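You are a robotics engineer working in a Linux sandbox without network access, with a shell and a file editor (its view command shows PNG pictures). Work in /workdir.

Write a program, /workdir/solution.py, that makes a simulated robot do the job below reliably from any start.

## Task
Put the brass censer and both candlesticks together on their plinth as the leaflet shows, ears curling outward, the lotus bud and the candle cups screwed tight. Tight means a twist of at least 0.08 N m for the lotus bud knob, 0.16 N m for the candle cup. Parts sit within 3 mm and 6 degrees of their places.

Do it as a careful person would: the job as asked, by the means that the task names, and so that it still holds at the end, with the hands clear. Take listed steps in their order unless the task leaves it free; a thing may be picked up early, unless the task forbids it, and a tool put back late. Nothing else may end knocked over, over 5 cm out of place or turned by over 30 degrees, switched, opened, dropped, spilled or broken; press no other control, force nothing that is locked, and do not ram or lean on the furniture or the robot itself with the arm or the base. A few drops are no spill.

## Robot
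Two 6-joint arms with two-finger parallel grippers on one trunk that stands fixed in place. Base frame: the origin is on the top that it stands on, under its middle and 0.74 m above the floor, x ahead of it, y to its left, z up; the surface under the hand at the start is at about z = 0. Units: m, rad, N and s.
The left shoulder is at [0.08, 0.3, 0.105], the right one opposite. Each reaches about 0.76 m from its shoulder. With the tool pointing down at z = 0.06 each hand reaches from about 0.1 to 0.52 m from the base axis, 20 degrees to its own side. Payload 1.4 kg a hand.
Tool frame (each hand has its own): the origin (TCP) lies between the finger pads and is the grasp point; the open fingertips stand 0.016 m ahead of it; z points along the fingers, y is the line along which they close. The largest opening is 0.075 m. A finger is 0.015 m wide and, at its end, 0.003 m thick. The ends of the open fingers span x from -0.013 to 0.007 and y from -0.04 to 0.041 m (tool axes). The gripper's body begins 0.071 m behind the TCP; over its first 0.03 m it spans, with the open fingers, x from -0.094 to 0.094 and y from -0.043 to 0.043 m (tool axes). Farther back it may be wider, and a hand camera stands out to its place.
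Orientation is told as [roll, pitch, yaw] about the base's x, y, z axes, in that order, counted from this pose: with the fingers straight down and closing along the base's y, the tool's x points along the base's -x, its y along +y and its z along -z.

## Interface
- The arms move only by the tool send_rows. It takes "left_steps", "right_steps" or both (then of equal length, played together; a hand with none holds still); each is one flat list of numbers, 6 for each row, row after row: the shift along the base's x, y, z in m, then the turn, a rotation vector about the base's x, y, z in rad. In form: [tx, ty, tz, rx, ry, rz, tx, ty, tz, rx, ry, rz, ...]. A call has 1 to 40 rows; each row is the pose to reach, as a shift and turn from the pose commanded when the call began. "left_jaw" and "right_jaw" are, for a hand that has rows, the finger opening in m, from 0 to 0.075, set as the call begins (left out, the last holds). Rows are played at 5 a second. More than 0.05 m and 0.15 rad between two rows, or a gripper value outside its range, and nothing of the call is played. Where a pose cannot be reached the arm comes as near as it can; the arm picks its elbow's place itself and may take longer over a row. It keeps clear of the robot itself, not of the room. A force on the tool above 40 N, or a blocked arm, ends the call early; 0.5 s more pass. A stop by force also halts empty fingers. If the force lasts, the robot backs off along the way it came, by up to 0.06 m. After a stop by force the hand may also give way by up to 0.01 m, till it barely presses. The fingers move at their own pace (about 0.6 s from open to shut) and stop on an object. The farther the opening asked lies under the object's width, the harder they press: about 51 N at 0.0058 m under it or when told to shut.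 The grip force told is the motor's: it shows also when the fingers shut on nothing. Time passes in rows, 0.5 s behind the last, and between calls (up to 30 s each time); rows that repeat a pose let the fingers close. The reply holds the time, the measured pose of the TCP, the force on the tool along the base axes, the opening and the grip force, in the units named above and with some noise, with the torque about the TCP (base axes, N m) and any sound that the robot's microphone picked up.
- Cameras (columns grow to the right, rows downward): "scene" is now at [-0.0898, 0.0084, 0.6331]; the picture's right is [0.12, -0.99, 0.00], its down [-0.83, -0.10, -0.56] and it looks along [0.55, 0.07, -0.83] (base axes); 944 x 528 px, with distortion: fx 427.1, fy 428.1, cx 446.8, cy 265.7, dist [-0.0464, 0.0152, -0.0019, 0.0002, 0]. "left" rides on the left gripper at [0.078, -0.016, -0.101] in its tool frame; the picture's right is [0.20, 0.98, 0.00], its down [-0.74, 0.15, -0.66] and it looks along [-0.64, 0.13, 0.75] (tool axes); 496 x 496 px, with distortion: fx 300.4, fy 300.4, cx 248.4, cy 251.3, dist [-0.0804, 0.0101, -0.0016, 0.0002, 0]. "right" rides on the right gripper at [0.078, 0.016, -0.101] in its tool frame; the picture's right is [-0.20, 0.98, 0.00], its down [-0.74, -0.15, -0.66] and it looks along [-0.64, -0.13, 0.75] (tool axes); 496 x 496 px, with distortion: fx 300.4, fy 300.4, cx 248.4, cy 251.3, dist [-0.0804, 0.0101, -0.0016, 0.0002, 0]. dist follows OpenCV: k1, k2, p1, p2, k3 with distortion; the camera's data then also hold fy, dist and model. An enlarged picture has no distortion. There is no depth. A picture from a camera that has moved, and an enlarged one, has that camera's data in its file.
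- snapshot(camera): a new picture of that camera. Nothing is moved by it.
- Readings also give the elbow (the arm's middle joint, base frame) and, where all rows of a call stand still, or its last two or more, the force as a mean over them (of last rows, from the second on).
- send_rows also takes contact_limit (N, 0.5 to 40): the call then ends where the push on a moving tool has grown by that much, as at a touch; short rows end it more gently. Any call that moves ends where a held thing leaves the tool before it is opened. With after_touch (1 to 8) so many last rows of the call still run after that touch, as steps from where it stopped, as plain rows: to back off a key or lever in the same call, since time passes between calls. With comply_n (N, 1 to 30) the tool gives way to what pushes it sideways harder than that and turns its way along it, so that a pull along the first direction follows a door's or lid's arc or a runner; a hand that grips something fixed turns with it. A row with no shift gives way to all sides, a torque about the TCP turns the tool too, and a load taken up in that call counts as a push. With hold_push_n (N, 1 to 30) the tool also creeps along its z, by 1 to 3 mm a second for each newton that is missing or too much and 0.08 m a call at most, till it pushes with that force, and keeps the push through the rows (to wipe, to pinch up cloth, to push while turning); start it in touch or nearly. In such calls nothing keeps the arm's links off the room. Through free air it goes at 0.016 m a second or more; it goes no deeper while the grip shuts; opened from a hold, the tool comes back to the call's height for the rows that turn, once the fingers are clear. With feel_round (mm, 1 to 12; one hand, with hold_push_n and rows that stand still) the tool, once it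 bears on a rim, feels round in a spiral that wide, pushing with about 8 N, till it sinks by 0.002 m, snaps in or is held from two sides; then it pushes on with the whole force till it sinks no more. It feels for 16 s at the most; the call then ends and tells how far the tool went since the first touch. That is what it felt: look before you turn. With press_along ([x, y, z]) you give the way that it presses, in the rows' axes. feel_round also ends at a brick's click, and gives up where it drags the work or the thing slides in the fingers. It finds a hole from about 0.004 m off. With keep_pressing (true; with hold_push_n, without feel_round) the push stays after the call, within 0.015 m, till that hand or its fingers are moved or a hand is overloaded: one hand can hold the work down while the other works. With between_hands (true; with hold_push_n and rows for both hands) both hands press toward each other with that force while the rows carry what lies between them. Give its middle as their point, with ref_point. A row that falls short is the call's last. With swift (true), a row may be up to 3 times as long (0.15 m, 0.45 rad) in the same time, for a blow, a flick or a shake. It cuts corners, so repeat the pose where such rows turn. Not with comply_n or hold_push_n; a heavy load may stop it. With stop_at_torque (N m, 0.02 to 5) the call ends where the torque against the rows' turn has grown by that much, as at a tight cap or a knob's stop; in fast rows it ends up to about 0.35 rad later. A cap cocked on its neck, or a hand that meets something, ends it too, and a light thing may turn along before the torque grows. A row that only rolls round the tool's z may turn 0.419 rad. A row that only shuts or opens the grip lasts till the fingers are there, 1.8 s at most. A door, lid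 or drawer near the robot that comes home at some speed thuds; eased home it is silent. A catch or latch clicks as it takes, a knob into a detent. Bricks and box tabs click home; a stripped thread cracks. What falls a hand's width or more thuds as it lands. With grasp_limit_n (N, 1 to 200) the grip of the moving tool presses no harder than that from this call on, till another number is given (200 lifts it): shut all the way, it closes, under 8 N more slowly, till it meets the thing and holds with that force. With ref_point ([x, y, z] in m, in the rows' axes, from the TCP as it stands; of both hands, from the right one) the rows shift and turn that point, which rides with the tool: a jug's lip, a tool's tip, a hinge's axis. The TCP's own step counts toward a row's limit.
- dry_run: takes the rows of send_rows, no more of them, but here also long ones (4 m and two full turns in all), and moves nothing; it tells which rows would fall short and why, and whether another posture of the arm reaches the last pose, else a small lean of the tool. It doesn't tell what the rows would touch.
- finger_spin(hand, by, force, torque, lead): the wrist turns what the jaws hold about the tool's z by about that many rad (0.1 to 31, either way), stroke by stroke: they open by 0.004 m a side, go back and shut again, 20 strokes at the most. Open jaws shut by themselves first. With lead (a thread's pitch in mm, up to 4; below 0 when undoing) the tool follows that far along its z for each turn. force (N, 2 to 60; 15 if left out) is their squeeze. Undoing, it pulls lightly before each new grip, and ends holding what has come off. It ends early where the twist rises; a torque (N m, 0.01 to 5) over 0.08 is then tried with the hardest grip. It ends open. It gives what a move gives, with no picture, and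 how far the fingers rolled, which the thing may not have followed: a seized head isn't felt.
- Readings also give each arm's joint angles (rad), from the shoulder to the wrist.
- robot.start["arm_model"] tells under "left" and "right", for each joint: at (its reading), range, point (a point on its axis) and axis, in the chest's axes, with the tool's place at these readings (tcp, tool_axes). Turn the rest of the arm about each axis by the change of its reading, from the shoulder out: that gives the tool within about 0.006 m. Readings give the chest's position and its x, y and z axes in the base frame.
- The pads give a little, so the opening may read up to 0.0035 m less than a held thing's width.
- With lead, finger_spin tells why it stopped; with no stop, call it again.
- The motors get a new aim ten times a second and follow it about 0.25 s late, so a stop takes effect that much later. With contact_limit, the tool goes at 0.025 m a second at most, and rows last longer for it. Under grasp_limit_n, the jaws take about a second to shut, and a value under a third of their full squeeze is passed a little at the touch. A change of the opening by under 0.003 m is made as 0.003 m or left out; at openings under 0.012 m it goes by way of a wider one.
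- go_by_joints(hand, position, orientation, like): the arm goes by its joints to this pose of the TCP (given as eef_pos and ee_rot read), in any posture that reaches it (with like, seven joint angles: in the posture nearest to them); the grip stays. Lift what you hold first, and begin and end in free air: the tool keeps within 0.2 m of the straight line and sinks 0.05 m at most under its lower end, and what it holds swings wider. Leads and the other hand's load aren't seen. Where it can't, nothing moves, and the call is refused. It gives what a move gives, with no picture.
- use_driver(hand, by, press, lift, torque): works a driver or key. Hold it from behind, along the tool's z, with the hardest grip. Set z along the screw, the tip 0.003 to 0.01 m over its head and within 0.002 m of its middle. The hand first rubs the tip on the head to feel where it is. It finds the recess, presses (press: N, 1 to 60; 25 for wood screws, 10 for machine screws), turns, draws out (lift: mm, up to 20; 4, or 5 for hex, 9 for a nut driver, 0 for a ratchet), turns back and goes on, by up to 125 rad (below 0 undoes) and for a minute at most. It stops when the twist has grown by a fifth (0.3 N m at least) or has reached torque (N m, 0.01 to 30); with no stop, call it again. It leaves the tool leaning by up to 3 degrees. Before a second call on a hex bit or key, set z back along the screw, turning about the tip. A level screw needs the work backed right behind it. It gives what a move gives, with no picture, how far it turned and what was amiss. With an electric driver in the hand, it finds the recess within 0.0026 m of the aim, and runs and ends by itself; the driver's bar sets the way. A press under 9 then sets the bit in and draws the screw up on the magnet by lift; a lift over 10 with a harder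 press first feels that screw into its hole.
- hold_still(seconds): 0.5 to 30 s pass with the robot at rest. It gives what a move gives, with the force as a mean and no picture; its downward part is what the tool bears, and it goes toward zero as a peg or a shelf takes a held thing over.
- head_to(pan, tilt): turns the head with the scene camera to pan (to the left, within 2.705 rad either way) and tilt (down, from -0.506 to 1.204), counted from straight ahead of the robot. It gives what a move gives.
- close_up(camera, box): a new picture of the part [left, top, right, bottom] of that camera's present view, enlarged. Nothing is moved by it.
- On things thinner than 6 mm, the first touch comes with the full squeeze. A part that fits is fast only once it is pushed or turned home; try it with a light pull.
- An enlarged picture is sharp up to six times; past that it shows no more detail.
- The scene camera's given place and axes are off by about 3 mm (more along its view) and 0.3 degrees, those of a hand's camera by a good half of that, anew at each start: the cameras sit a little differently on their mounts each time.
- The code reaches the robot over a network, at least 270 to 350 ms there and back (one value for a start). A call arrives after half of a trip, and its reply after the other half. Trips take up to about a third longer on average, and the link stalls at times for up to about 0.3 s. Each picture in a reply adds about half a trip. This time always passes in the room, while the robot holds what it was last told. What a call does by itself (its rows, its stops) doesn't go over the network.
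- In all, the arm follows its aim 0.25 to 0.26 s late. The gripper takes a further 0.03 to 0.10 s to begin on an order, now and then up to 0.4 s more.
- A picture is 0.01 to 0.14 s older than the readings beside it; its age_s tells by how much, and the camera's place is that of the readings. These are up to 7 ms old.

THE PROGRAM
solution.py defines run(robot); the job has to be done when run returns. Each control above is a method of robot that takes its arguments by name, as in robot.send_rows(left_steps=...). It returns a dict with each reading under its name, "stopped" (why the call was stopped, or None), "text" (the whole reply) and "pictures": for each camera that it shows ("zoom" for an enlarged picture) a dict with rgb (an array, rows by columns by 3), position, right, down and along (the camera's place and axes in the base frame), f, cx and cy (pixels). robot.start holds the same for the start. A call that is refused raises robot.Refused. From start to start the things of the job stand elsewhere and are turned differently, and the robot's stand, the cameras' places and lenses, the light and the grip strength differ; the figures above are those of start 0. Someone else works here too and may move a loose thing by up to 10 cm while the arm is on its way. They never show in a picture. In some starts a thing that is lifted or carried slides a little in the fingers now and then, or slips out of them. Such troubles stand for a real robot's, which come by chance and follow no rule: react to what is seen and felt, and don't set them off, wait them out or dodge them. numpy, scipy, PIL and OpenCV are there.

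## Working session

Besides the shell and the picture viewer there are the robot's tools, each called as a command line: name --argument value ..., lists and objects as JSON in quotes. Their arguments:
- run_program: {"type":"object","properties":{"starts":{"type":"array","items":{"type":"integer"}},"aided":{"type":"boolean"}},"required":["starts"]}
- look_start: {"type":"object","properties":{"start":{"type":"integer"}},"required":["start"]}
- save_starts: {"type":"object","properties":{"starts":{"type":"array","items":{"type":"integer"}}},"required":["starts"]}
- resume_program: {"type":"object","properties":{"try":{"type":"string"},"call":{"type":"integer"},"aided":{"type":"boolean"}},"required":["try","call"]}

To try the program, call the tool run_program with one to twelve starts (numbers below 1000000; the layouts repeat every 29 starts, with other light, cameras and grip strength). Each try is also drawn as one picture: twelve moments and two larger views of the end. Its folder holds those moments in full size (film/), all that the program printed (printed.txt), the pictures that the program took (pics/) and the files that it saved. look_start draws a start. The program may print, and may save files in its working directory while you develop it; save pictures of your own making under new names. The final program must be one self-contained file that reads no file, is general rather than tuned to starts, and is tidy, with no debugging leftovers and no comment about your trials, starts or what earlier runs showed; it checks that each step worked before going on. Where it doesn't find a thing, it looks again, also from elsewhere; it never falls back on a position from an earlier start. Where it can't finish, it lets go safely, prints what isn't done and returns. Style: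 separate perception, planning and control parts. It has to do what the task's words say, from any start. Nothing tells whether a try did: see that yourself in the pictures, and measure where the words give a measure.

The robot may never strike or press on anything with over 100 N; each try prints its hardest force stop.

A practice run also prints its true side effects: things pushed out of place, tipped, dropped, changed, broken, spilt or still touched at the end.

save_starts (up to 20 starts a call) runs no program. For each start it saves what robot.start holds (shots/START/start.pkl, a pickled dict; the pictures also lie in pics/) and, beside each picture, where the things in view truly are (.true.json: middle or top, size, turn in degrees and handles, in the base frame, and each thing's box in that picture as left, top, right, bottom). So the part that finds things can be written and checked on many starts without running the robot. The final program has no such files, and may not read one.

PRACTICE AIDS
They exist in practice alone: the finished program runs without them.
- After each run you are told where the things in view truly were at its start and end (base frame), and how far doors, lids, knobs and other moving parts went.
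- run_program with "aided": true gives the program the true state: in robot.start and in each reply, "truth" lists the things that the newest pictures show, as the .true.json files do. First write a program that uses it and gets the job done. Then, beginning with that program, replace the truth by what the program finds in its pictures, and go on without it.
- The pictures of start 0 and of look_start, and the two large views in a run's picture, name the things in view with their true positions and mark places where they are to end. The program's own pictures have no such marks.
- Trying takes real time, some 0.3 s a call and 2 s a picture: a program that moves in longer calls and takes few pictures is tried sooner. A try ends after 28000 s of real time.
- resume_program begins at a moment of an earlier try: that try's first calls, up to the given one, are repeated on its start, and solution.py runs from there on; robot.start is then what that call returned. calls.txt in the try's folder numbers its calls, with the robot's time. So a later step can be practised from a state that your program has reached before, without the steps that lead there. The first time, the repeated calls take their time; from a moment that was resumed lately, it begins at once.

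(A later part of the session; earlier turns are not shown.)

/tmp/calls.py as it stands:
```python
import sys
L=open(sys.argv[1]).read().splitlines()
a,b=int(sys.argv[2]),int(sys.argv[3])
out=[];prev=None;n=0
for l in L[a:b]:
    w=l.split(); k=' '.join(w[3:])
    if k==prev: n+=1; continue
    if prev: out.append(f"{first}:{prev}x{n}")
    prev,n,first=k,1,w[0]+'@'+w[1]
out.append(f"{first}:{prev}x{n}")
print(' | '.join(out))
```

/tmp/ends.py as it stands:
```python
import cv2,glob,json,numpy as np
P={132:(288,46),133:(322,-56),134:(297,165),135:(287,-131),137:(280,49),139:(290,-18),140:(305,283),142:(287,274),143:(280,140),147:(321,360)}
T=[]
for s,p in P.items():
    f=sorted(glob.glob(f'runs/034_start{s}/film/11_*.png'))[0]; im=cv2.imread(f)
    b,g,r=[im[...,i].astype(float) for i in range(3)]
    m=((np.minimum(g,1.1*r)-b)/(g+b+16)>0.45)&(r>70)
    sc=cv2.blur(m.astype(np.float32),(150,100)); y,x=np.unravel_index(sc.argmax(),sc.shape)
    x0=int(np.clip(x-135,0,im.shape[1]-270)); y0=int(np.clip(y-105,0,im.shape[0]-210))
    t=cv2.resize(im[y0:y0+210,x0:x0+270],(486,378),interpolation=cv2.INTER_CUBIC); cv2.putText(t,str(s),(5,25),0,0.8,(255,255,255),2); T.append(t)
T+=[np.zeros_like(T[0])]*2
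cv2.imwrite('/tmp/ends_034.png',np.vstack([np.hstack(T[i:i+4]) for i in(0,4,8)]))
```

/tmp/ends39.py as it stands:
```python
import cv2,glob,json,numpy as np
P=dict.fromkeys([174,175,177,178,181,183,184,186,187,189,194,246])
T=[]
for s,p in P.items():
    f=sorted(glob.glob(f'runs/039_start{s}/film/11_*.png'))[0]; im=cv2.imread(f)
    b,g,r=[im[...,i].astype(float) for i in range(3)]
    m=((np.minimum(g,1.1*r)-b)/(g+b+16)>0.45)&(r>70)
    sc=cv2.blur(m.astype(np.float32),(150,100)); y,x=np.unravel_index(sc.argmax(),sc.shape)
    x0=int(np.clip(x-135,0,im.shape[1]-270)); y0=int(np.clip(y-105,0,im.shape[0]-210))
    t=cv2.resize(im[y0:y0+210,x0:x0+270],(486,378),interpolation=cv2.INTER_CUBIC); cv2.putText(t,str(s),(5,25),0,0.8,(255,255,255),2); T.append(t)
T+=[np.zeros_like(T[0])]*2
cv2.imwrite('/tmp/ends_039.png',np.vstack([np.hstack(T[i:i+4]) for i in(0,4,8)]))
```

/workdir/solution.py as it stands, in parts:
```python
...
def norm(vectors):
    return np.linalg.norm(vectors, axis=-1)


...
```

run_program --starts '[174,175,177,178,181,183,184,186,187,189,194,246]'

```text
start 174: the program ran to its end; ended at 1243 s after 787 calls; force stops 0; side effects: none; picture: runs/039_start174/film.png
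truly, at the start (base frame, m): altar plinth middle [0.258, -0.02, 0.013], turned -12.0 degrees; censer stand middle [0.333, 0.228, 0.028], turned -26.0 degrees; censer bowl middle [0.136, 0.492, 0.038], turned 87.0 degrees; censer ear middle [0.241, -0.176, 0.048], turned -89.0 degrees; censer ear middle [0.286, -0.176, 0.048], turned -89.0 degrees; censer lid middle [0.286, -0.295, 0.022], turned 179.0 degrees; candlestick foot middle [0.364, 0.338, 0.074], turned -110.0 degrees; fluted stem middle [0.266, 0.534, 0.025], turned 1.0 degrees; drip pan middle [0.442, 0.466, 0.008], turned 101.0 degrees; candlestick foot middle [0.422, 0.123, 0.074], turned 23.0 degrees; drip pan middle [0.424, -0.419, 0.008], turned 66.0 degrees; plain neck middle [0.47, -0.305, 0.019], turned 178.0 degrees; lotus bud knob middle [0.526, -0.255, 0.013], turned 107.0 degrees; candle cup middle [0.182, 0.21, 0.017], turned 177.0 degrees; candle cup middle [0.419, -0.195, 0.017], turned -109.0 degrees; ear block middle [0.264, -0.166, 0.013], turned -89.0 degrees
truly, at the end (base frame, m): altar plinth middle [0.258, -0.02, 0.013], turned -12.0 degrees; censer stand middle [0.258, -0.02, 0.048], turned -12.0 degrees; censer bowl middle [0.258, -0.02, 0.103], turned -15.0 degrees; censer ear middle [0.236, -0.121, 0.008], turned -163.0 degrees; censer ear middle [0.194, -0.003, 0.139], turned 165.0 degrees; censer lid middle [0.259, -0.02, 0.155], turned 65.0 degrees; candlestick foot middle [0.129, 0.007, 0.094], turned -178.0 degrees; drip pan middle [0.442, 0.466, 0.008], turned 101.0 degrees; candlestick foot middle [0.388, -0.046, 0.094], turned 149.0 degrees; fluted stem middle [0.122, -0.369, 0.025], turned -11.0 degrees; drip pan middle [0.424, -0.419, 0.008], turned 66.0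 degrees; plain neck middle [0.47, -0.305, 0.019], turned 178.0 degrees; lotus bud knob middle [0.259, -0.02, 0.188], turned 91.0 degrees; candle cup middle [0.182, 0.21, 0.017], turned 177.0 degrees; candle cup middle [0.419, -0.195, 0.017], turned -109.0 degrees
Setback: the censer bowl slipped out of the fingers.
Setback: the censer ear slipped out of the fingers.
Setback: no hand can get at the censer ear.
Setback: no hand can get at the censer ear.
Setback: no hand can get at the censer ear.
Setback: no hand can get at the censer ear.
Setback: no hand can get at the censer ear.
Setback: no hand can get at the censer ear.
Setback: no hand can get at the censer ear.
Setback: no hand can get at the censer ear.
Setback: no hand can get at the censer ear.
Setback: no hand can get at the censer ear.
Setback: no hand can get at the censer ear.
Setback: no hand can get at the censer ear.
Setback: no hand can get at the censer ear.
Setback: no hand can get at the censer ear.
Setback: no hand can get at the censer ear.
Setback: no hand can get at the censer ear.
Setback: no hand can get at the censer ear.
Setback: no hand can get at the censer ear.
Setback: no hand can get at the censer ear.
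Setback: no hand can get at the censer ear.
Setback: no hand can get at the censer ear.
Stopped: no hand can get at the censer ear. Not done: censer ear not in place, fluted stem not in place, fluted stem not in place, drip pan not in place, drip pan not in place, plain neck not in place, plain neck not in place, candle cup not in place, candle cup not in place.

start 175: the program ran to its end; ended at 2352 s after 1297 calls; force stops 0; side effects: none; picture: runs/039_start175/film.png
truly, at the start (base frame, m): altar plinth middle [0.283, -0.154, 0.013], turned -76.0 degrees; censer stand middle [0.455, -0.142, 0.028], turned -59.0 degrees; censer bowl middle [0.249, 0.156, 0.038], turned 103.0 degrees; censer ear middle [0.267, -0.422, 0.048], turned -94.0 degrees; censer ear middle [0.312, -0.425, 0.048], turned -94.0 degrees; censer lid middle [0.142, -0.41, 0.022], turned -168.0 degrees; candlestick foot middle [0.444, 0.252, 0.074], turned 80.0 degrees; fluted stem middle [0.18, 0.286, 0.025], turned -172.0 degrees; drip pan middle [0.394, 0.129, 0.008], turned 65.0 degrees; plain neck middle [0.518, 0.143, 0.019], turned 166.0 degrees; candlestick foot middle [0.455, -0.249, 0.074], turned -95.0 degrees; fluted stem middle [0.161, -0.622, 0.025], turned 150.0 degrees; drip pan middle [0.42, -0.472, 0.008], turned -30.0 degrees; plain neck middle [0.328, -0.568, 0.019], turned 159.0 degrees; lotus bud knob middle [0.167, -0.512, 0.013], turned -56.0 degrees; candle cup middle [0.26, 0.266, 0.017], turned 31.0 degrees
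truly, at the end (base frame, m): altar plinth middle [0.282, -0.154, 0.013], turned -76.0 degrees; censer stand middle [0.282, -0.153, 0.048], turned -77.0 degrees; censer bowl middle [0.282, -0.153, 0.103], turned 104.0 degrees; censer ear middle [0.265, -0.088, 0.139], turned 104.0 degrees; censer ear middle [0.297, -0.217, 0.139], turned -76.0 degrees; censer lid middle [0.282, -0.153, 0.155], turned 63.0 degrees; candlestick foot middle [0.25, -0.025, 0.094], turned -65.0 degrees; fluted stem middle [0.313, -0.282, 0.081], turned -48.0 degrees; drip pan middle [0.25, -0.025, 0.114], turned -39.0 degrees; plain neck middle [0.25, -0.024, 0.141], turned 62.0 degrees; candlestick foot middle [0.313, -0.282, 0.094], turned 89.0 degrees; fluted stem middle [0.25, -0.024, 0.081], turned -158.0 degrees; drip pan middle [0.313, -0.282, 0.114], turned -145.0 degrees; plain neck middle [0.313, -0.282, 0.141], turned 60.0 degrees; lotus bud knob middle [0.282, -0.153, 0.188], turned 130.0 degrees; candle cup middle [0.25, -0.025, 0.177], turned -117.0 degrees
Setback: the fluted stem slipped out of the fingers.
Setback: the fluted stem slipped out of the fingers.
Setback: the drip pan is not where it was.
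The censer and both candlesticks are assembled on the plinth.

start 177: the program ran to its end; ended at 2105 s after 1161 calls; force stops 0; side effects: none; picture: runs/039_start177/film.png
truly, at the start (base frame, m): altar plinth middle [0.307, -0.052, 0.013], turned -89.0 degrees; censer stand middle [0.421, 0.016, 0.028], turned 98.0 degrees; censer bowl middle [0.39, 0.205, 0.038], turned 179.0 degrees; censer ear middle [0.266, -0.326, 0.048], turned -64.0 degrees; censer ear middle [0.306, -0.306, 0.048], turned -64.0 degrees; candlestick foot middle [0.149, 0.037, 0.074], turned 52.0 degrees; drip pan middle [0.332, 0.342, 0.008], turned -180.0 degrees; plain neck middle [0.22, 0.193, 0.019], turned 117.0 degrees; candlestick foot middle [0.434, -0.144, 0.074], turned -107.0 degrees; fluted stem middle [0.147, -0.132, 0.025], turned -84.0 degrees; drip pan middle [0.39, -0.327, 0.008], turned -92.0 degrees; plain neck middle [0.471, -0.48, 0.019], turned -150.0 degrees; lotus bud knob middle [0.158, -0.313, 0.013], turned -56.0 degrees; candle cup middle [0.333, 0.426, 0.017], turned 115.0 degrees; candle cup middle [0.54, -0.27, 0.017], turned -4.0 degrees; ear block middle [0.281, -0.307, 0.013], turned -64.0 degrees
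truly, at the end (base frame, m): altar plinth middle [0.307, -0.053, 0.013], turned -89.0 degrees; censer stand middle [0.307, -0.052, 0.048], turned 91.0 degrees; censer bowl middle [0.307, -0.051, 0.103], turned 91.0 degrees; censer ear middle [0.306, 0.015, 0.139], turned 91.0 degrees; censer ear middle [0.308, -0.118, 0.139], turned -89.0 degrees; censer lid middle [0.307, -0.052, 0.155], turned 15.0 degrees; candlestick foot middle [0.304, 0.08, 0.094], turned 96.0 degrees; fluted stem middle [0.304, 0.08, 0.081], turned -93.0 degrees; drip pan middle [0.304, 0.08, 0.114], turned -18.0 degrees; plain neck middle [0.304, 0.08, 0.141], turned -96.0 degrees; candlestick foot middle [0.309, -0.185, 0.094], turned 66.0 degrees; fluted stem middle [0.31, -0.185, 0.081], turned 75.0 degrees; drip pan middle [0.31, -0.185, 0.114], turned 123.0 degrees; plain neck middle [0.31, -0.185, 0.141], turned 98.0 degrees; lotus bud knob middle [0.307, -0.052, 0.188], turned 62.0 degrees; candle cup middle [0.304, 0.08, 0.177], turned -96.0 degrees
Setback: the censer stand slipped out of the fingers.
The censer and both candlesticks are assembled on the plinth.

start 178: the program ran to its end; ended at 2266 s after 1285 calls; force stops 0; side effects: none; picture: runs/039_start178/film.png
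truly, at the start (base frame, m): altar plinth middle [0.31, 0.167, 0.013], turned -88.0 degrees; censer stand middle [0.419, 0.175, 0.028], turned -92.0 degrees; censer bowl middle [0.471, 0.605, 0.038], turned 2.0 degrees; censer ear middle [0.246, -0.132, 0.048], turned -100.0 degrees; censer ear middle [0.29, -0.14, 0.048], turned -100.0 degrees; censer lid middle [0.401, -0.083, 0.022], turned -82.0 degrees; candlestick foot middle [0.417, 0.413, 0.074], turned 11.0 degrees; fluted stem middle [0.105, 0.624, 0.025], turned 57.0 degrees; drip pan middle [0.221, 0.446, 0.008], turned -137.0 degrees; plain neck middle [0.261, 0.582, 0.019], turned 97.0 degrees; candlestick foot middle [0.431, 0.061, 0.074], turned -2.0 degrees; fluted stem middle [0.083, -0.085, 0.025], turned -57.0 degrees; drip pan middle [0.3, -0.235, 0.008], turned -105.0 degrees; plain neck middle [0.513, -0.157, 0.019], turned -44.0 degrees; lotus bud knob middle [0.205, -0.339, 0.013], turned -65.0 degrees; candle cup middle [0.2, 0.568, 0.017], turned 109.0 degrees
truly, at the end (base frame, m): altar plinth middle [0.31, 0.167, 0.013], turned -88.0 degrees; censer stand middle [0.31, 0.168, 0.048], turned -89.0 degrees; censer bowl middle [0.31, 0.167, 0.103], turned -89.0 degrees; censer ear middle [0.309, 0.234, 0.139], turned 91.0 degrees; censer ear middle [0.31, 0.101, 0.139], turned -89.0 degrees; censer lid middle [0.311, 0.167, 0.155], turned 130.0 degrees; candlestick foot middle [0.306, 0.299, 0.094], turned -151.0 degrees; fluted stem middle [0.313, 0.036, 0.081], turned 110.0 degrees; drip pan middle [0.313, 0.035, 0.114], turned -99.0 degrees; plain neck middle [0.306, 0.299, 0.141], turned -92.0 degrees; candlestick foot middle [0.313, 0.036, 0.094], turned 170.0 degrees;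 fluted stem middle [0.306, 0.299, 0.081], turned -84.0 degrees; drip pan middle [0.306, 0.299, 0.114], turned 124.0 degrees; plain neck middle [0.313, 0.036, 0.141], turned -173.0 degrees; lotus bud knob middle [0.311, 0.167, 0.188], turned 3.0 degrees; candle cup middle [0.306, 0.299, 0.177], turned -95.0 degrees
Setback: the lotus bud is not felt to be tight.
The censer and both candlesticks are assembled on the plinth.

start 181: the program ran to its end; ended at 2027 s after 1112 calls; force stops 0; side effects: none; picture: runs/039_start181/film.png
truly, at the start (base frame, m): altar plinth middle [0.29, -0.23, 0.013], turned -90.0 degrees; censer stand middle [0.418, -0.295, 0.028], turned 72.0 degrees; censer bowl middle [0.137, 0.111, 0.038], turned 131.0 degrees; censer ear middle [0.273, -0.521, 0.048], turned -71.0 degrees; censer ear middle [0.316, -0.506, 0.048], turned -71.0 degrees; censer lid middle [0.274, -0.711, 0.022], turned -96.0 degrees; candlestick foot middle [0.421, -0.07, 0.074], turned 160.0 degrees; fluted stem middle [0.498, 0.022, 0.025], turned -169.0 degrees; drip pan middle [0.29, 0.072, 0.008], turned 155.0 degrees; plain neck middle [0.396, 0.075, 0.019], turned 28.0 degrees; candlestick foot middle [0.149, -0.161, 0.074], turned 55.0 degrees; fluted stem middle [0.365, -0.601, 0.025], turned 0.0 degrees; drip pan middle [0.031, -0.44, 0.008], turned -158.0 degrees; plain neck middle [0.484, -0.534, 0.019], turned 27.0 degrees; lotus bud knob middle [0.122, -0.487, 0.013], turned 41.0 degrees; candle cup middle [0.38, 0.233, 0.017], turned -150.0 degrees
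truly, at the end (base frame, m): altar plinth middle [0.29, -0.23, 0.013], turned -90.0 degrees; censer stand middle [0.289, -0.23, 0.048], turned 90.0 degrees; censer bowl middle [0.289, -0.23, 0.103], turned 90.0 degrees; censer ear middle [0.289, -0.163, 0.139], turned 90.0 degrees; censer ear middle [0.289, -0.296, 0.139], turned -90.0 degrees; censer lid middle [0.29, -0.23, 0.155], turned -157.0 degrees; candlestick foot middle [0.29, -0.099, 0.094], turned 44.0 degrees; fluted stem middle [0.291, -0.099, 0.081], turned 60.0 degrees; drip pan middle [0.289, -0.362, 0.114], turned -90.0 degrees; plain neck middle [0.291, -0.099, 0.141], turned -134.0 degrees; candlestick foot middle [0.289, -0.362, 0.094], turned 126.0 degrees; fluted stem middle [0.289, -0.362, 0.081], turned -139.0 degrees; drip pan middle [0.29, -0.099, 0.114], turned -4.0 degrees; plain neck middle [0.289, -0.362, 0.141], turned -143.0 degrees; lotus bud knob middle [0.29, -0.23, 0.188], turned 81.0 degrees; candle cup middle [0.29, -0.099, 0.177], turned 35.0 degrees
The censer and both candlesticks are assembled on the plinth.

start 183: the program ran to its end; ended at 2064 s after 1179 calls; force stops 0; side effects: none; picture: runs/039_start183/film.png
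truly, at the start (base frame, m): altar plinth middle [0.272, 0.0, 0.013], turned -90.0 degrees; censer stand middle [0.453, 0.013, 0.028], turned -133.0 degrees; censer bowl middle [0.225, 0.308, 0.038], turned -78.0 degrees; censer ear middle [0.295, -0.25, 0.048], turned -79.0 degrees; censer ear middle [0.339, -0.242, 0.048], turned -79.0 degrees; censer lid middle [0.172, -0.434, 0.022], turned -85.0 degrees; candlestick foot middle [0.147, 0.038, 0.074], turned -80.0 degrees; drip pan middle [0.543, 0.396, 0.008], turned -103.0 degrees; plain neck middle [0.358, 0.313, 0.019], turned 87.0 degrees; candlestick foot middle [0.401, -0.336, 0.074], turned -142.0 degrees; fluted stem middle [0.113, -0.16, 0.025], turned -70.0 degrees; drip pan middle [0.557, -0.367, 0.008], turned 107.0 degrees; plain neck middle [0.381, -0.157, 0.019], turned -63.0 degrees; candle cup middle [0.426, 0.423, 0.017], turned 80.0 degrees; candle cup middle [0.479, -0.235, 0.017], turned -40.0 degrees; ear block middle [0.315, -0.236, 0.013], turned -79.0 degrees
truly, at the end (base frame, m): altar plinth middle [0.272, 0.0, 0.013], turned -90.0 degrees; censer stand middle [0.273, -0.001, 0.048], turned -91.0 degrees; censer bowl middle [0.272, -0.001, 0.103], turned -90.0 degrees; censer ear middle [0.271, -0.067, 0.139], turned -90.0 degrees; censer ear middle [0.272, 0.066, 0.139], turned 90.0 degrees; censer lid middle [0.272, -0.001, 0.155], turned 95.0 degrees; candlestick foot middle [0.273, 0.131, 0.094], turned -113.0 degrees; fluted stem middle [0.273, 0.13, 0.081], turned 33.0 degrees; drip pan middle [0.273, 0.13, 0.114], turned 119.0 degrees; plain neck middle [0.273, 0.13, 0.141], turned -37.0 degrees; candlestick foot middle [0.273, -0.132, 0.094], turned 93.0 degrees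; fluted stem middle [0.274, -0.133, 0.081], turned 136.0 degrees; drip pan middle [0.274, -0.133, 0.114], turned -47.0 degrees; plain neck middle [0.274, -0.133, 0.141], turned 83.0 degrees; lotus bud knob middle [0.272, -0.001, 0.188], turned 160.0 degrees; candle cup middle [0.273, 0.131, 0.177], turned -124.0 degrees
Setback: the candle cup slipped out of the fingers.
The censer and both candlesticks are assembled on the plinth.

start 184: the program ran to its end; ended at 2314 s after 1206 calls; force stops 0; side effects: none; picture: runs/039_start184/film.png
truly, at the start (base frame, m): altar plinth middle [0.26, 0.081, 0.013], turned -87.0 degrees; censer stand middle [0.44, 0.09, 0.028], turned 180.0 degrees; censer bowl middle [0.449, 0.582, 0.038], turned -62.0 degrees; censer ear middle [0.275, -0.218, 0.048], turned -127.0 degrees; censer ear middle [0.311, -0.246, 0.048], turned -127.0 degrees; censer lid middle [0.149, -0.23, 0.022], turned -70.0 degrees; candlestick foot middle [0.402, 0.227, 0.074], turned 50.0 degrees; fluted stem middle [0.268, 0.388, 0.025], turned -138.0 degrees; drip pan middle [0.55, 0.346, 0.008], turned 58.0 degrees; plain neck middle [0.348, 0.482, 0.019], turned -8.0 degrees; candlestick foot middle [0.38, 0.009, 0.074], turned -175.0 degrees; fluted stem middle [0.32, -0.367, 0.025], turned -66.0 degrees; drip pan middle [0.394, -0.106, 0.008], turned 105.0 degrees; plain neck middle [0.398, -0.388, 0.019], turned -40.0 degrees; lotus bud knob middle [0.115, -0.109, 0.013], turned -26.0 degrees; candle cup middle [0.398, 0.422, 0.017], turned 58.0 degrees
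truly, at the end (base frame, m): altar plinth middle [0.26, 0.081, 0.013], turned -87.0 degrees; censer stand middle [0.26, 0.08, 0.048], turned 93.0 degrees; censer bowl middle [0.26, 0.08, 0.103], turned -87.0 degrees; censer ear middle [0.256, 0.146, 0.139], turned 93.0 degrees; censer ear middle [0.264, 0.013, 0.139], turned -87.0 degrees; censer lid middle [0.26, 0.081, 0.155], turned 168.0 degrees; candlestick foot middle [0.252, 0.212, 0.094], turned 23.0 degrees; fluted stem middle [0.253, 0.212, 0.081], turned -31.0 degrees; drip pan middle [0.253, 0.212, 0.114], turned -104.0 degrees; plain neck middle [0.253, 0.212, 0.141], turned 130.0 degrees; candlestick foot middle [0.268, -0.052, 0.094], turned -106.0 degrees; fluted stem middle [0.268, -0.051, 0.081], turned -133.0 degrees; drip pan middle [0.268, -0.051, 0.114], turned -23.0 degrees; plain neck middle [0.268, -0.051, 0.141], turned -107.0 degrees; lotus bud knob middle [0.26, 0.081, 0.188], turned -4.0 degrees; candle cup middle [0.252, 0.212, 0.177], turned -119.0 degrees
Setback: the censer stand is not where it was.
The censer and both candlesticks are assembled on the plinth.

start 186: the program ran to its end; ended at 2041 s after 1191 calls; force stops 0; side effects: none; picture: runs/039_start186/film.png
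truly, at the start (base frame, m): altar plinth middle [0.271, 0.053, 0.013], turned -94.0 degrees; censer stand middle [0.407, 0.056, 0.028], turned 156.0 degrees; censer bowl middle [0.323, 0.367, 0.038], turned -58.0 degrees; censer ear middle [0.331, -0.197, 0.048], turned -88.0 degrees; censer ear middle [0.376, -0.196, 0.048], turned -88.0 degrees; censer lid middle [0.356, -0.382, 0.022], turned 164.0 degrees; candlestick foot middle [0.565, 0.339, 0.074], turned -121.0 degrees; drip pan middle [0.449, 0.171, 0.008], turned -29.0 degrees; plain neck middle [0.185, 0.588, 0.019], turned -123.0 degrees; candlestick foot middle [0.11, 0.087, 0.074], turned -159.0 degrees; fluted stem middle [0.056, -0.137, 0.025], turned 3.0 degrees; drip pan middle [0.461, -0.231, 0.008], turned -30.0 degrees; plain neck middle [0.334, -0.281, 0.019], turned 170.0 degrees; lotus bud knob middle [0.409, -0.08, 0.013], turned -23.0 degrees; candle cup middle [0.447, 0.512, 0.017], turned -87.0 degrees; candle cup middle [0.333, -0.457, 0.017], turned -71.0 degrees
truly, at the end (base frame, m): altar plinth middle [0.271, 0.053, 0.013], turned -94.0 degrees; censer stand middle [0.27, 0.053, 0.048], turned 86.0 degrees; censer bowl middle [0.27, 0.053, 0.103], turned -94.0 degrees; censer ear middle [0.275, 0.12, 0.139], turned 86.0 degrees; censer ear middle [0.266, -0.013, 0.139], turned -94.0 degrees; censer lid middle [0.271, 0.053, 0.155], turned 106.0 degrees; candlestick foot middle [0.262, -0.08, 0.094], turned 63.0 degrees; fluted stem middle [0.28, 0.185, 0.081], turned -130.0 degrees; drip pan middle [0.28, 0.186, 0.114], turned -179.0 degrees; plain neck middle [0.28, 0.186, 0.141], turned -5.0 degrees; candlestick foot middle [0.279, 0.185, 0.094], turned 123.0 degrees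; fluted stem middle [0.261, -0.08, 0.081], turned -99.0 degrees; drip pan middle [0.261, -0.08, 0.114], turned -86.0 degrees; plain neck middle [0.261, -0.08, 0.141], turned 126.0 degrees; lotus bud knob middle [0.271, 0.053, 0.188], turned 111.0 degrees; candle cup middle [0.279, 0.185, 0.177], turned 94.0 degrees
The censer and both candlesticks are assembled on the plinth.

start 187: the program ran to its end; ended at 2233 s after 1244 calls; force stops 0; side effects: none; picture: runs/039_start187/film.png
truly, at the start (base frame, m): altar plinth middle [0.3, -0.053, 0.013], turned 76.0 degrees; censer stand middle [0.465, -0.11, 0.028], turned 23.0 degrees; censer bowl middle [0.218, 0.271, 0.038], turned -8.0 degrees; censer ear middle [0.252, -0.297, 0.048], turned -91.0 degrees; censer ear middle [0.297, -0.298, 0.048], turned -91.0 degrees; censer lid middle [0.573, -0.348, 0.022], turned 28.0 degrees; candlestick foot middle [0.612, 0.319, 0.074], turned -20.0 degrees; drip pan middle [0.415, 0.256, 0.008], turned 55.0 degrees; plain neck middle [0.325, 0.244, 0.019], turned 117.0 degrees; candlestick foot middle [0.369, -0.292, 0.074], turned 91.0 degrees; drip pan middle [0.46, -0.241, 0.008], turned -95.0 degrees; plain neck middle [0.109, -0.172, 0.019], turned -44.0 degrees; lotus bud knob middle [0.166, -0.303, 0.012], turned -122.0 degrees; candle cup middle [0.41, 0.382, 0.017], turned -29.0 degrees; candle cup middle [0.134, -0.524, 0.017], turned 40.0 degrees; ear block middle [0.275, -0.287, 0.013], turned -91.0 degrees
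truly, at the end (base frame, m): altar plinth middle [0.3, -0.053, 0.013], turned 76.0 degrees; censer stand middle [0.299, -0.053, 0.048], turned 76.0 degrees; censer bowl middle [0.299, -0.053, 0.103], turned -104.0 degrees; censer ear middle [0.283, -0.118, 0.139], turned -104.0 degrees; censer ear middle [0.315, 0.011, 0.139], turned 76.0 degrees; censer lid middle [0.299, -0.052, 0.155], turned -53.0 degrees; candlestick foot middle [0.332, 0.076, 0.094], turned 161.0 degrees; fluted stem middle [0.333, 0.076, 0.081], turned 173.0 degrees; drip pan middle [0.269, -0.181, 0.114], turned -121.0 degrees; plain neck middle [0.333, 0.076, 0.141], turned 176.0 degrees; candlestick foot middle [0.269, -0.182, 0.094], turned -27.0 degrees; fluted stem middle [0.269, -0.182, 0.081], turned 53.0 degrees; drip pan middle [0.333, 0.076, 0.114], turned 88.0 degrees; plain neck middle [0.269, -0.182, 0.141], turned -178.0 degrees; lotus bud knob middle [0.299, -0.052, 0.188], turned -8.0 degrees; candle cup middle [0.332, 0.076, 0.177], turned 32.0 degrees
Setback: the drip pan slipped out of the fingers.
Setback: things have been moved.
The censer and both candlesticks are assembled on the plinth.

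start 189: the program ran to its end; ended at 2059 s after 1126 calls; force stops 0; side effects: none; picture: runs/039_start189/film.png
truly, at the start (base frame, m): altar plinth middle [0.267, 0.161, 0.013], turned -88.0 degrees; censer stand middle [0.421, 0.165, 0.028], turned 149.0 degrees; censer bowl middle [0.193, 0.446, 0.038], turned 81.0 degrees; censer ear middle [0.261, -0.103, 0.048], turned -116.0 degrees; censer ear middle [0.302, -0.122, 0.048], turned -116.0 degrees; censer lid middle [0.097, -0.097, 0.022], turned 175.0 degrees; candlestick foot middle [0.429, 0.275, 0.074], turned 4.0 degrees; fluted stem middle [0.112, 0.591, 0.025], turned -42.0 degrees; drip pan middle [0.384, 0.414, 0.008], turned 90.0 degrees; plain neck middle [0.214, 0.575, 0.019], turned 143.0 degrees; candlestick foot middle [0.436, 0.036, 0.074], turned 96.0 degrees; fluted stem middle [0.139, 0.037, 0.025], turned 95.0 degrees; drip pan middle [0.45, -0.077, 0.008], turned -36.0 degrees; plain neck middle [0.253, -0.329, 0.019], turned -178.0 degrees; lotus bud knob middle [0.438, -0.193, 0.013], turned -60.0 degrees; candle cup middle [0.428, 0.52, 0.017], turned -110.0 degrees
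truly, at the end (base frame, m): altar plinth middle [0.267, 0.161, 0.013], turned -88.0 degrees; censer stand middle [0.267, 0.162, 0.048], turned 91.0 degrees; censer bowl middle [0.267, 0.161, 0.103], turned 92.0 degrees; censer ear middle [0.265, 0.228, 0.139], turned 92.0 degrees; censer ear middle [0.269, 0.095, 0.139], turned -88.0 degrees; censer lid middle [0.268, 0.161, 0.155], turned -29.0 degrees; candlestick foot middle [0.262, 0.293, 0.094], turned -92.0 degrees; fluted stem middle [0.262, 0.293, 0.081], turned 117.0 degrees; drip pan middle [0.262, 0.293, 0.114], turned -19.0 degrees; plain neck middle [0.262, 0.293, 0.141], turned 3.0 degrees; candlestick foot middle [0.27, 0.03, 0.094], turned -158.0 degrees; fluted stem middle [0.27, 0.03, 0.081], turned 19.0 degrees; drip pan middle [0.27, 0.03, 0.114], turned -96.0 degrees; plain neck middle [0.271, 0.03, 0.141], turned -149.0 degrees; lotus bud knob middle [0.268, 0.161, 0.188], turned -12.0 degrees; candle cup middle [0.262, 0.293, 0.177], turned 158.0 degrees
Setback: the censer bowl is not where it was.
The censer and both candlesticks are assembled on the plinth.

start 194: the program ran to its end; ended at 2086 s after 1178 calls; force stops 0; side effects: none; picture: runs/039_start194/film.png
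truly, at the start (base frame, m): altar plinth middle [0.288, 0.262, 0.013], turned -92.0 degrees; censer stand middle [0.463, 0.332, 0.028], turned -77.0 degrees; censer bowl middle [0.313, 0.539, 0.038], turned 107.0 degrees; censer ear middle [0.264, -0.007, 0.048], turned -74.0 degrees; censer ear middle [0.307, 0.005, 0.048], turned -74.0 degrees; censer lid middle [0.103, -0.079, 0.022], turned 145.0 degrees; candlestick foot middle [0.503, 0.568, 0.074], turned 34.0 degrees; fluted stem middle [0.107, 0.563, 0.025], turned -121.0 degrees; drip pan middle [0.35, 0.743, 0.008], turned -33.0 degrees; plain neck middle [0.038, 0.544, 0.019], turned -34.0 degrees; candlestick foot middle [0.127, 0.115, 0.074], turned -18.0 degrees; fluted stem middle [0.276, -0.269, 0.025], turned -63.0 degrees; drip pan middle [0.501, -0.055, 0.008], turned 180.0 degrees; plain neck middle [0.429, 0.199, 0.019], turned 13.0 degrees; lotus bud knob middle [0.174, 0.046, 0.013], turned -7.0 degrees; candle cup middle [0.099, 0.471, 0.017], turned 94.0 degrees
truly, at the end (base frame, m): altar plinth middle [0.288, 0.262, 0.013], turned -92.0 degrees; censer stand middle [0.287, 0.262, 0.048], turned -92.0 degrees; censer bowl middle [0.287, 0.262, 0.103], turned 88.0 degrees; censer ear middle [0.285, 0.196, 0.139], turned -92.0 degrees; censer ear middle [0.29, 0.329, 0.139], turned 88.0 degrees; censer lid middle [0.287, 0.262, 0.155], turned 163.0 degrees; candlestick foot middle [0.293, 0.394, 0.094], turned -58.0 degrees; fluted stem middle [0.293, 0.394, 0.081], turned 40.0 degrees; drip pan middle [0.292, 0.394, 0.114], turned 173.0 degrees; plain neck middle [0.284, 0.13, 0.141], turned 9.0 degrees; candlestick foot middle [0.284, 0.13, 0.094], turned -20.0 degrees; fluted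 stem middle [0.284, 0.13, 0.081], turned -125.0 degrees; drip pan middle [0.284, 0.13, 0.114], turned 27.0 degrees; plain neck middle [0.293, 0.394, 0.141], turned -7.0 degrees; lotus bud knob middle [0.287, 0.262, 0.188], turned 153.0 degrees; candle cup middle [0.293, 0.394, 0.177], turned -42.0 degrees
The censer and both candlesticks are assembled on the plinth.

start 246: the program ran to its end; ended at 2374 s after 1285 calls; force stops 0; side effects: none; picture: runs/039_start246/film.png
truly, at the start (base frame, m): altar plinth middle [0.148, 0.143, 0.013], turned 7.0 degrees; censer stand middle [0.322, -0.013, 0.028], turned -5.0 degrees; censer bowl middle [0.177, 0.429, 0.038], turned -132.0 degrees; censer ear middle [0.13, -0.183, 0.048], turned -70.0 degrees; censer ear middle [0.172, -0.168, 0.048], turned -70.0 degrees; censer lid middle [0.051, -0.157, 0.022], turned -175.0 degrees; candlestick foot middle [0.507, 0.389, 0.074], turned 43.0 degrees; fluted stem middle [0.484, 0.513, 0.025], turned 100.0 degrees; drip pan middle [0.353, 0.396, 0.008], turned 85.0 degrees; plain neck middle [0.399, 0.482, 0.019], turned 76.0 degrees; candlestick foot middle [0.173, -0.045, 0.074], turned 54.0 degrees; fluted stem middle [0.244, -0.268, 0.025], turned -1.0 degrees; drip pan middle [0.337, -0.137, 0.008], turned -116.0 degrees; plain neck middle [0.357, -0.361, 0.019], turned 164.0 degrees; lotus bud knob middle [0.388, -0.237, 0.013], turned 55.0 degrees; candle cup middle [0.386, 0.538, 0.017], turned -141.0 degrees
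truly, at the end (base frame, m): altar plinth middle [0.148, 0.144, 0.013], turned 7.0 degrees; censer stand middle [0.148, 0.145, 0.048], turned 7.0 degrees; censer bowl middle [0.149, 0.144, 0.103], turned -173.0 degrees; censer ear middle [0.214, 0.153, 0.139], turned 7.0 degrees; censer ear middle [0.083, 0.136, 0.139], turned -173.0 degrees; censer lid middle [0.148, 0.144, 0.155], turned -2.0 degrees; candlestick foot middle [0.278, 0.16, 0.094], turned -24.0 degrees; fluted stem middle [0.278, 0.16, 0.081], turned 31.0 degrees; drip pan middle [0.278, 0.16, 0.114], turned 34.0 degrees; plain neck middle [0.017, 0.129, 0.141], turned -60.0 degrees; candlestick foot middle [0.017, 0.129, 0.094], turned -157.0 degrees; fluted stem middle [0.017, 0.129, 0.081], turned -4.0 degrees; drip pan middle [0.017, 0.129, 0.114], turned -134.0 degrees; plain neck middle [0.278, 0.16, 0.141], turned -122.0 degrees; lotus bud knob middle [0.148, 0.144, 0.188], turned 173.0 degrees; candle cup middle [0.278, 0.16, 0.177], turned 153.0 degrees
Setback: the left hand does not get at the censer lid this way.
Setback: the left hand does not get at the censer lid this way.
Setback: the left hand does not get at the censer lid this way.
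The censer and both candlesticks are assembled on the plinth.
```

```bash
cd /workdir; md5sum solution.py dev/final_039.py; cat > /tmp/meas39.py <<'E'
import numpy as np
# plinth ; stand ; bowl ; ear ; ear ; lid ; bud ; then all listed candlestick parts
R={175:((282,-154,-76),(282,-153,-77),(282,-153,104),(265,-88,104),(297,-217,-76),(282,-153),(282,-153),(250,-25),(313,-282),(250,-24)),
177:((307,-53,-89),(307,-52,91),(307,-51,91),(306,15,91),(308,-118,-89),(307,-52),(307,-52),(304,80),(309,-185),(310,-185)),
178:((310,167,-88),(310,168,-89),(310,167,-89),(309,234,91),(310,101,-89),(311,167),(311,167),(306,299),(313,36),(313,35)),
181:((290,-230,-90),(289,-230,90),(289,-230,90),(289,-163,90),(289,-296,-90),(290,-230),(290,-230),(290,-99),(291,-99),(289,-362)),
183:((272,0,-90),(273,-1,-91),(272,-1,-90),(271,-67,-90),(272,66,90),(272,-1),(272,-1),(273,131),(273,130),(273,-132),(274,-133)),
184:((260,81,-87),(260,80,93),(260,80,-87),(256,146,93),(264,13,-87),(260,81),(260,81),(252,212),(253,212),(268,-52),(268,-51)),
186:((271,53,-94),(270,53,86),(270,53,-94),(275,120,86),(266,-13,-94),(271,53),(271,53),(262,-80),(280,185),(280,186),(279,185),(261,-80)),
187:((300,-53,76),(299,-53,76),(299,-53,-104),(283,-118,-104),(315,11,76),(299,-52),(299,-52),(332,76),(333,76),(269,-181),(269,-182)),
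189:((267,161,-88),(267,162,91),(267,161,92),(265,228,92),(269,95,-88),(268,161),(268,161),(262,293),(270,30),(271,30)),
194:((288,262,-92),(287,262,-92),(287,262,88),(285,196,-92),(290,329,88),(287,262),(287,262),(293,394),(292,394),(284,130)),
246:((148,144,7),(148,145,7),(149,144,-173),(214,153,7),(83,136,-173),(148,144),(148,144),(278,160),(17,129))}
N='stand bowl ear ear lid bud'.split()+['stick']*9; rad=[0,0,66.3,66.3,0,0]+[131.7]*9
for s,r in R.items():
    p=np.array(r[0][:2]); a=np.radians(r[0][2]); u=np.array([np.cos(a),np.sin(a)]); out=[]
    for n,q,d in zip(N,r[1:],rad):
        out.append((min(np.linalg.norm(np.array(q[:2])-p-g*d*u) for g in(-1,1)),n))
    ang=max(abs((q[2]-r[0][2]+90)%180-90) for q in r[1:5])
    outward=all((np.array(q[:2])-p)@[np.cos(np.radians(q[2])),np.sin(np.radians(q[2]))]>60 for q in r[3:5])
    print(s,'worst mm',round(max(out)[0],1),max(out)[1],'worst deg',ang,'ears outward',outward)
E
python3 /tmp/meas39.py
sed -e 's/^P=.*/P=dict.fromkeys([174,175,177,178,181,183,184,186,187,189,194,246])/' -e 's/034/039/g' /tmp/ends.py > /tmp/ends39.py && python3 /tmp/ends39.py
for s in 175 177 178 181 183 184 186 187 189 194 246; do echo -n "$s: "; grep go_by_joints runs/039_start$s/calls.txt | awk '{printf "%s ", $1}'; echo; done; ls runs/039_start174/film; python3 /tmp/calls.py runs/039_start174/calls.txt 440 560
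```

```text
de17a50112722ed2c94f5e0c4400c8f7  solution.py
de17a50112722ed2c94f5e0c4400c8f7  dev/final_039.py
175 worst mm 2.2 stick worst deg 1 ears outward True
177 worst mm 2.0 bowl worst deg 0 ears outward True
178 worst mm 2.3 ear worst deg 1 ears outward True
181 worst mm 1.2 stick worst deg 0 ears outward True
183 worst mm 2.4 stick worst deg 1 ears outward True
184 worst mm 1.9 ear worst deg 0 ears outward True
186 worst mm 1.8 stick worst deg 0 ears outward True
187 worst mm 1.7 stick worst deg 0 ears outward True
189 worst mm 1.7 stick worst deg 1 ears outward True
194 worst mm 1.0 stand worst deg 0 ears outward True
246 worst mm 1.1 stick worst deg 0 ears outward True
175: 2 5 503 507 650 728 1122 1126 1275 1279 1283 
177: 2 5 107 492 496 1005 1009 1143 1147 
178: 2 5 500 504 579 583 587 1121 1125 1266 1270 
181: 2 5 442 446 946 950 1086 1090 1094 1098 
183: 2 5 487 491 872 996 1000 1161 1165 
184: 2 5 502 510 514 1031 1035 1175 1179 1187 1191 
186: 2 5 523 527 531 1033 1037 1173 1177 1181 
187: 2 5 477 481 724 1073 1081 1085 1225 1229 
189: 2 5 469 473 957 961 1103 1107 1111 
194: 2 5 476 480 1001 1005 1156 1160 1164 
246: 2 5 575 579 583 1116 1120 1124 1128 1267 1271 1275 
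00_0s.png
01_962s.png
02_1090s.png
03_1132s.png
04_1159s.png
05_1174s.png
06_1190s.png
07_1206s.png
08_1219s.png
09_1229s.png
10_1237s.png
11_1243s.png
441@753.0:send_rowsx10 | 451@781.9:close_upx3 | 454@786.8:send_rowsx25 | 479@860.6:close_upx3 | 482@863.8:send_rowsx6 | 488@877.2:snapshotx2 | 490@880.5:send_rowsx2 | 492@886.7:close_upx3 | 495@889.7:send_rowsx5 | 500@898.8:go_by_jointsx1 | 501@900.6:send_rowsx3 | 504@904.8:go_by_jointsx1 | 505@906.7:send_rowsx5 | 510@923.4:close_upx3 | 513@926.7:send_rowsx4 | 517@931.7:close_upx3 | 520@941.3:send_rowsx2 | 522@943.5:snapshotx2 | 524@946.4:send_rowsx1 | 525@946.8:close_upx2 | 527@947.8:dry_runx1 | 528@949.5:send_rowsx4 | 532@955.2:close_upx6 | 538@961.5:send_rowsx1 | 539@961.9:snapshotx2 | 541@965.9:send_rowsx2 | 543@972.2:close_upx6 | 549@977.7:send_rowsx2 | 551@979.2:close_upx3 | 554@982.4:send_rowsx5 | 559@989.6:close_upx2
```

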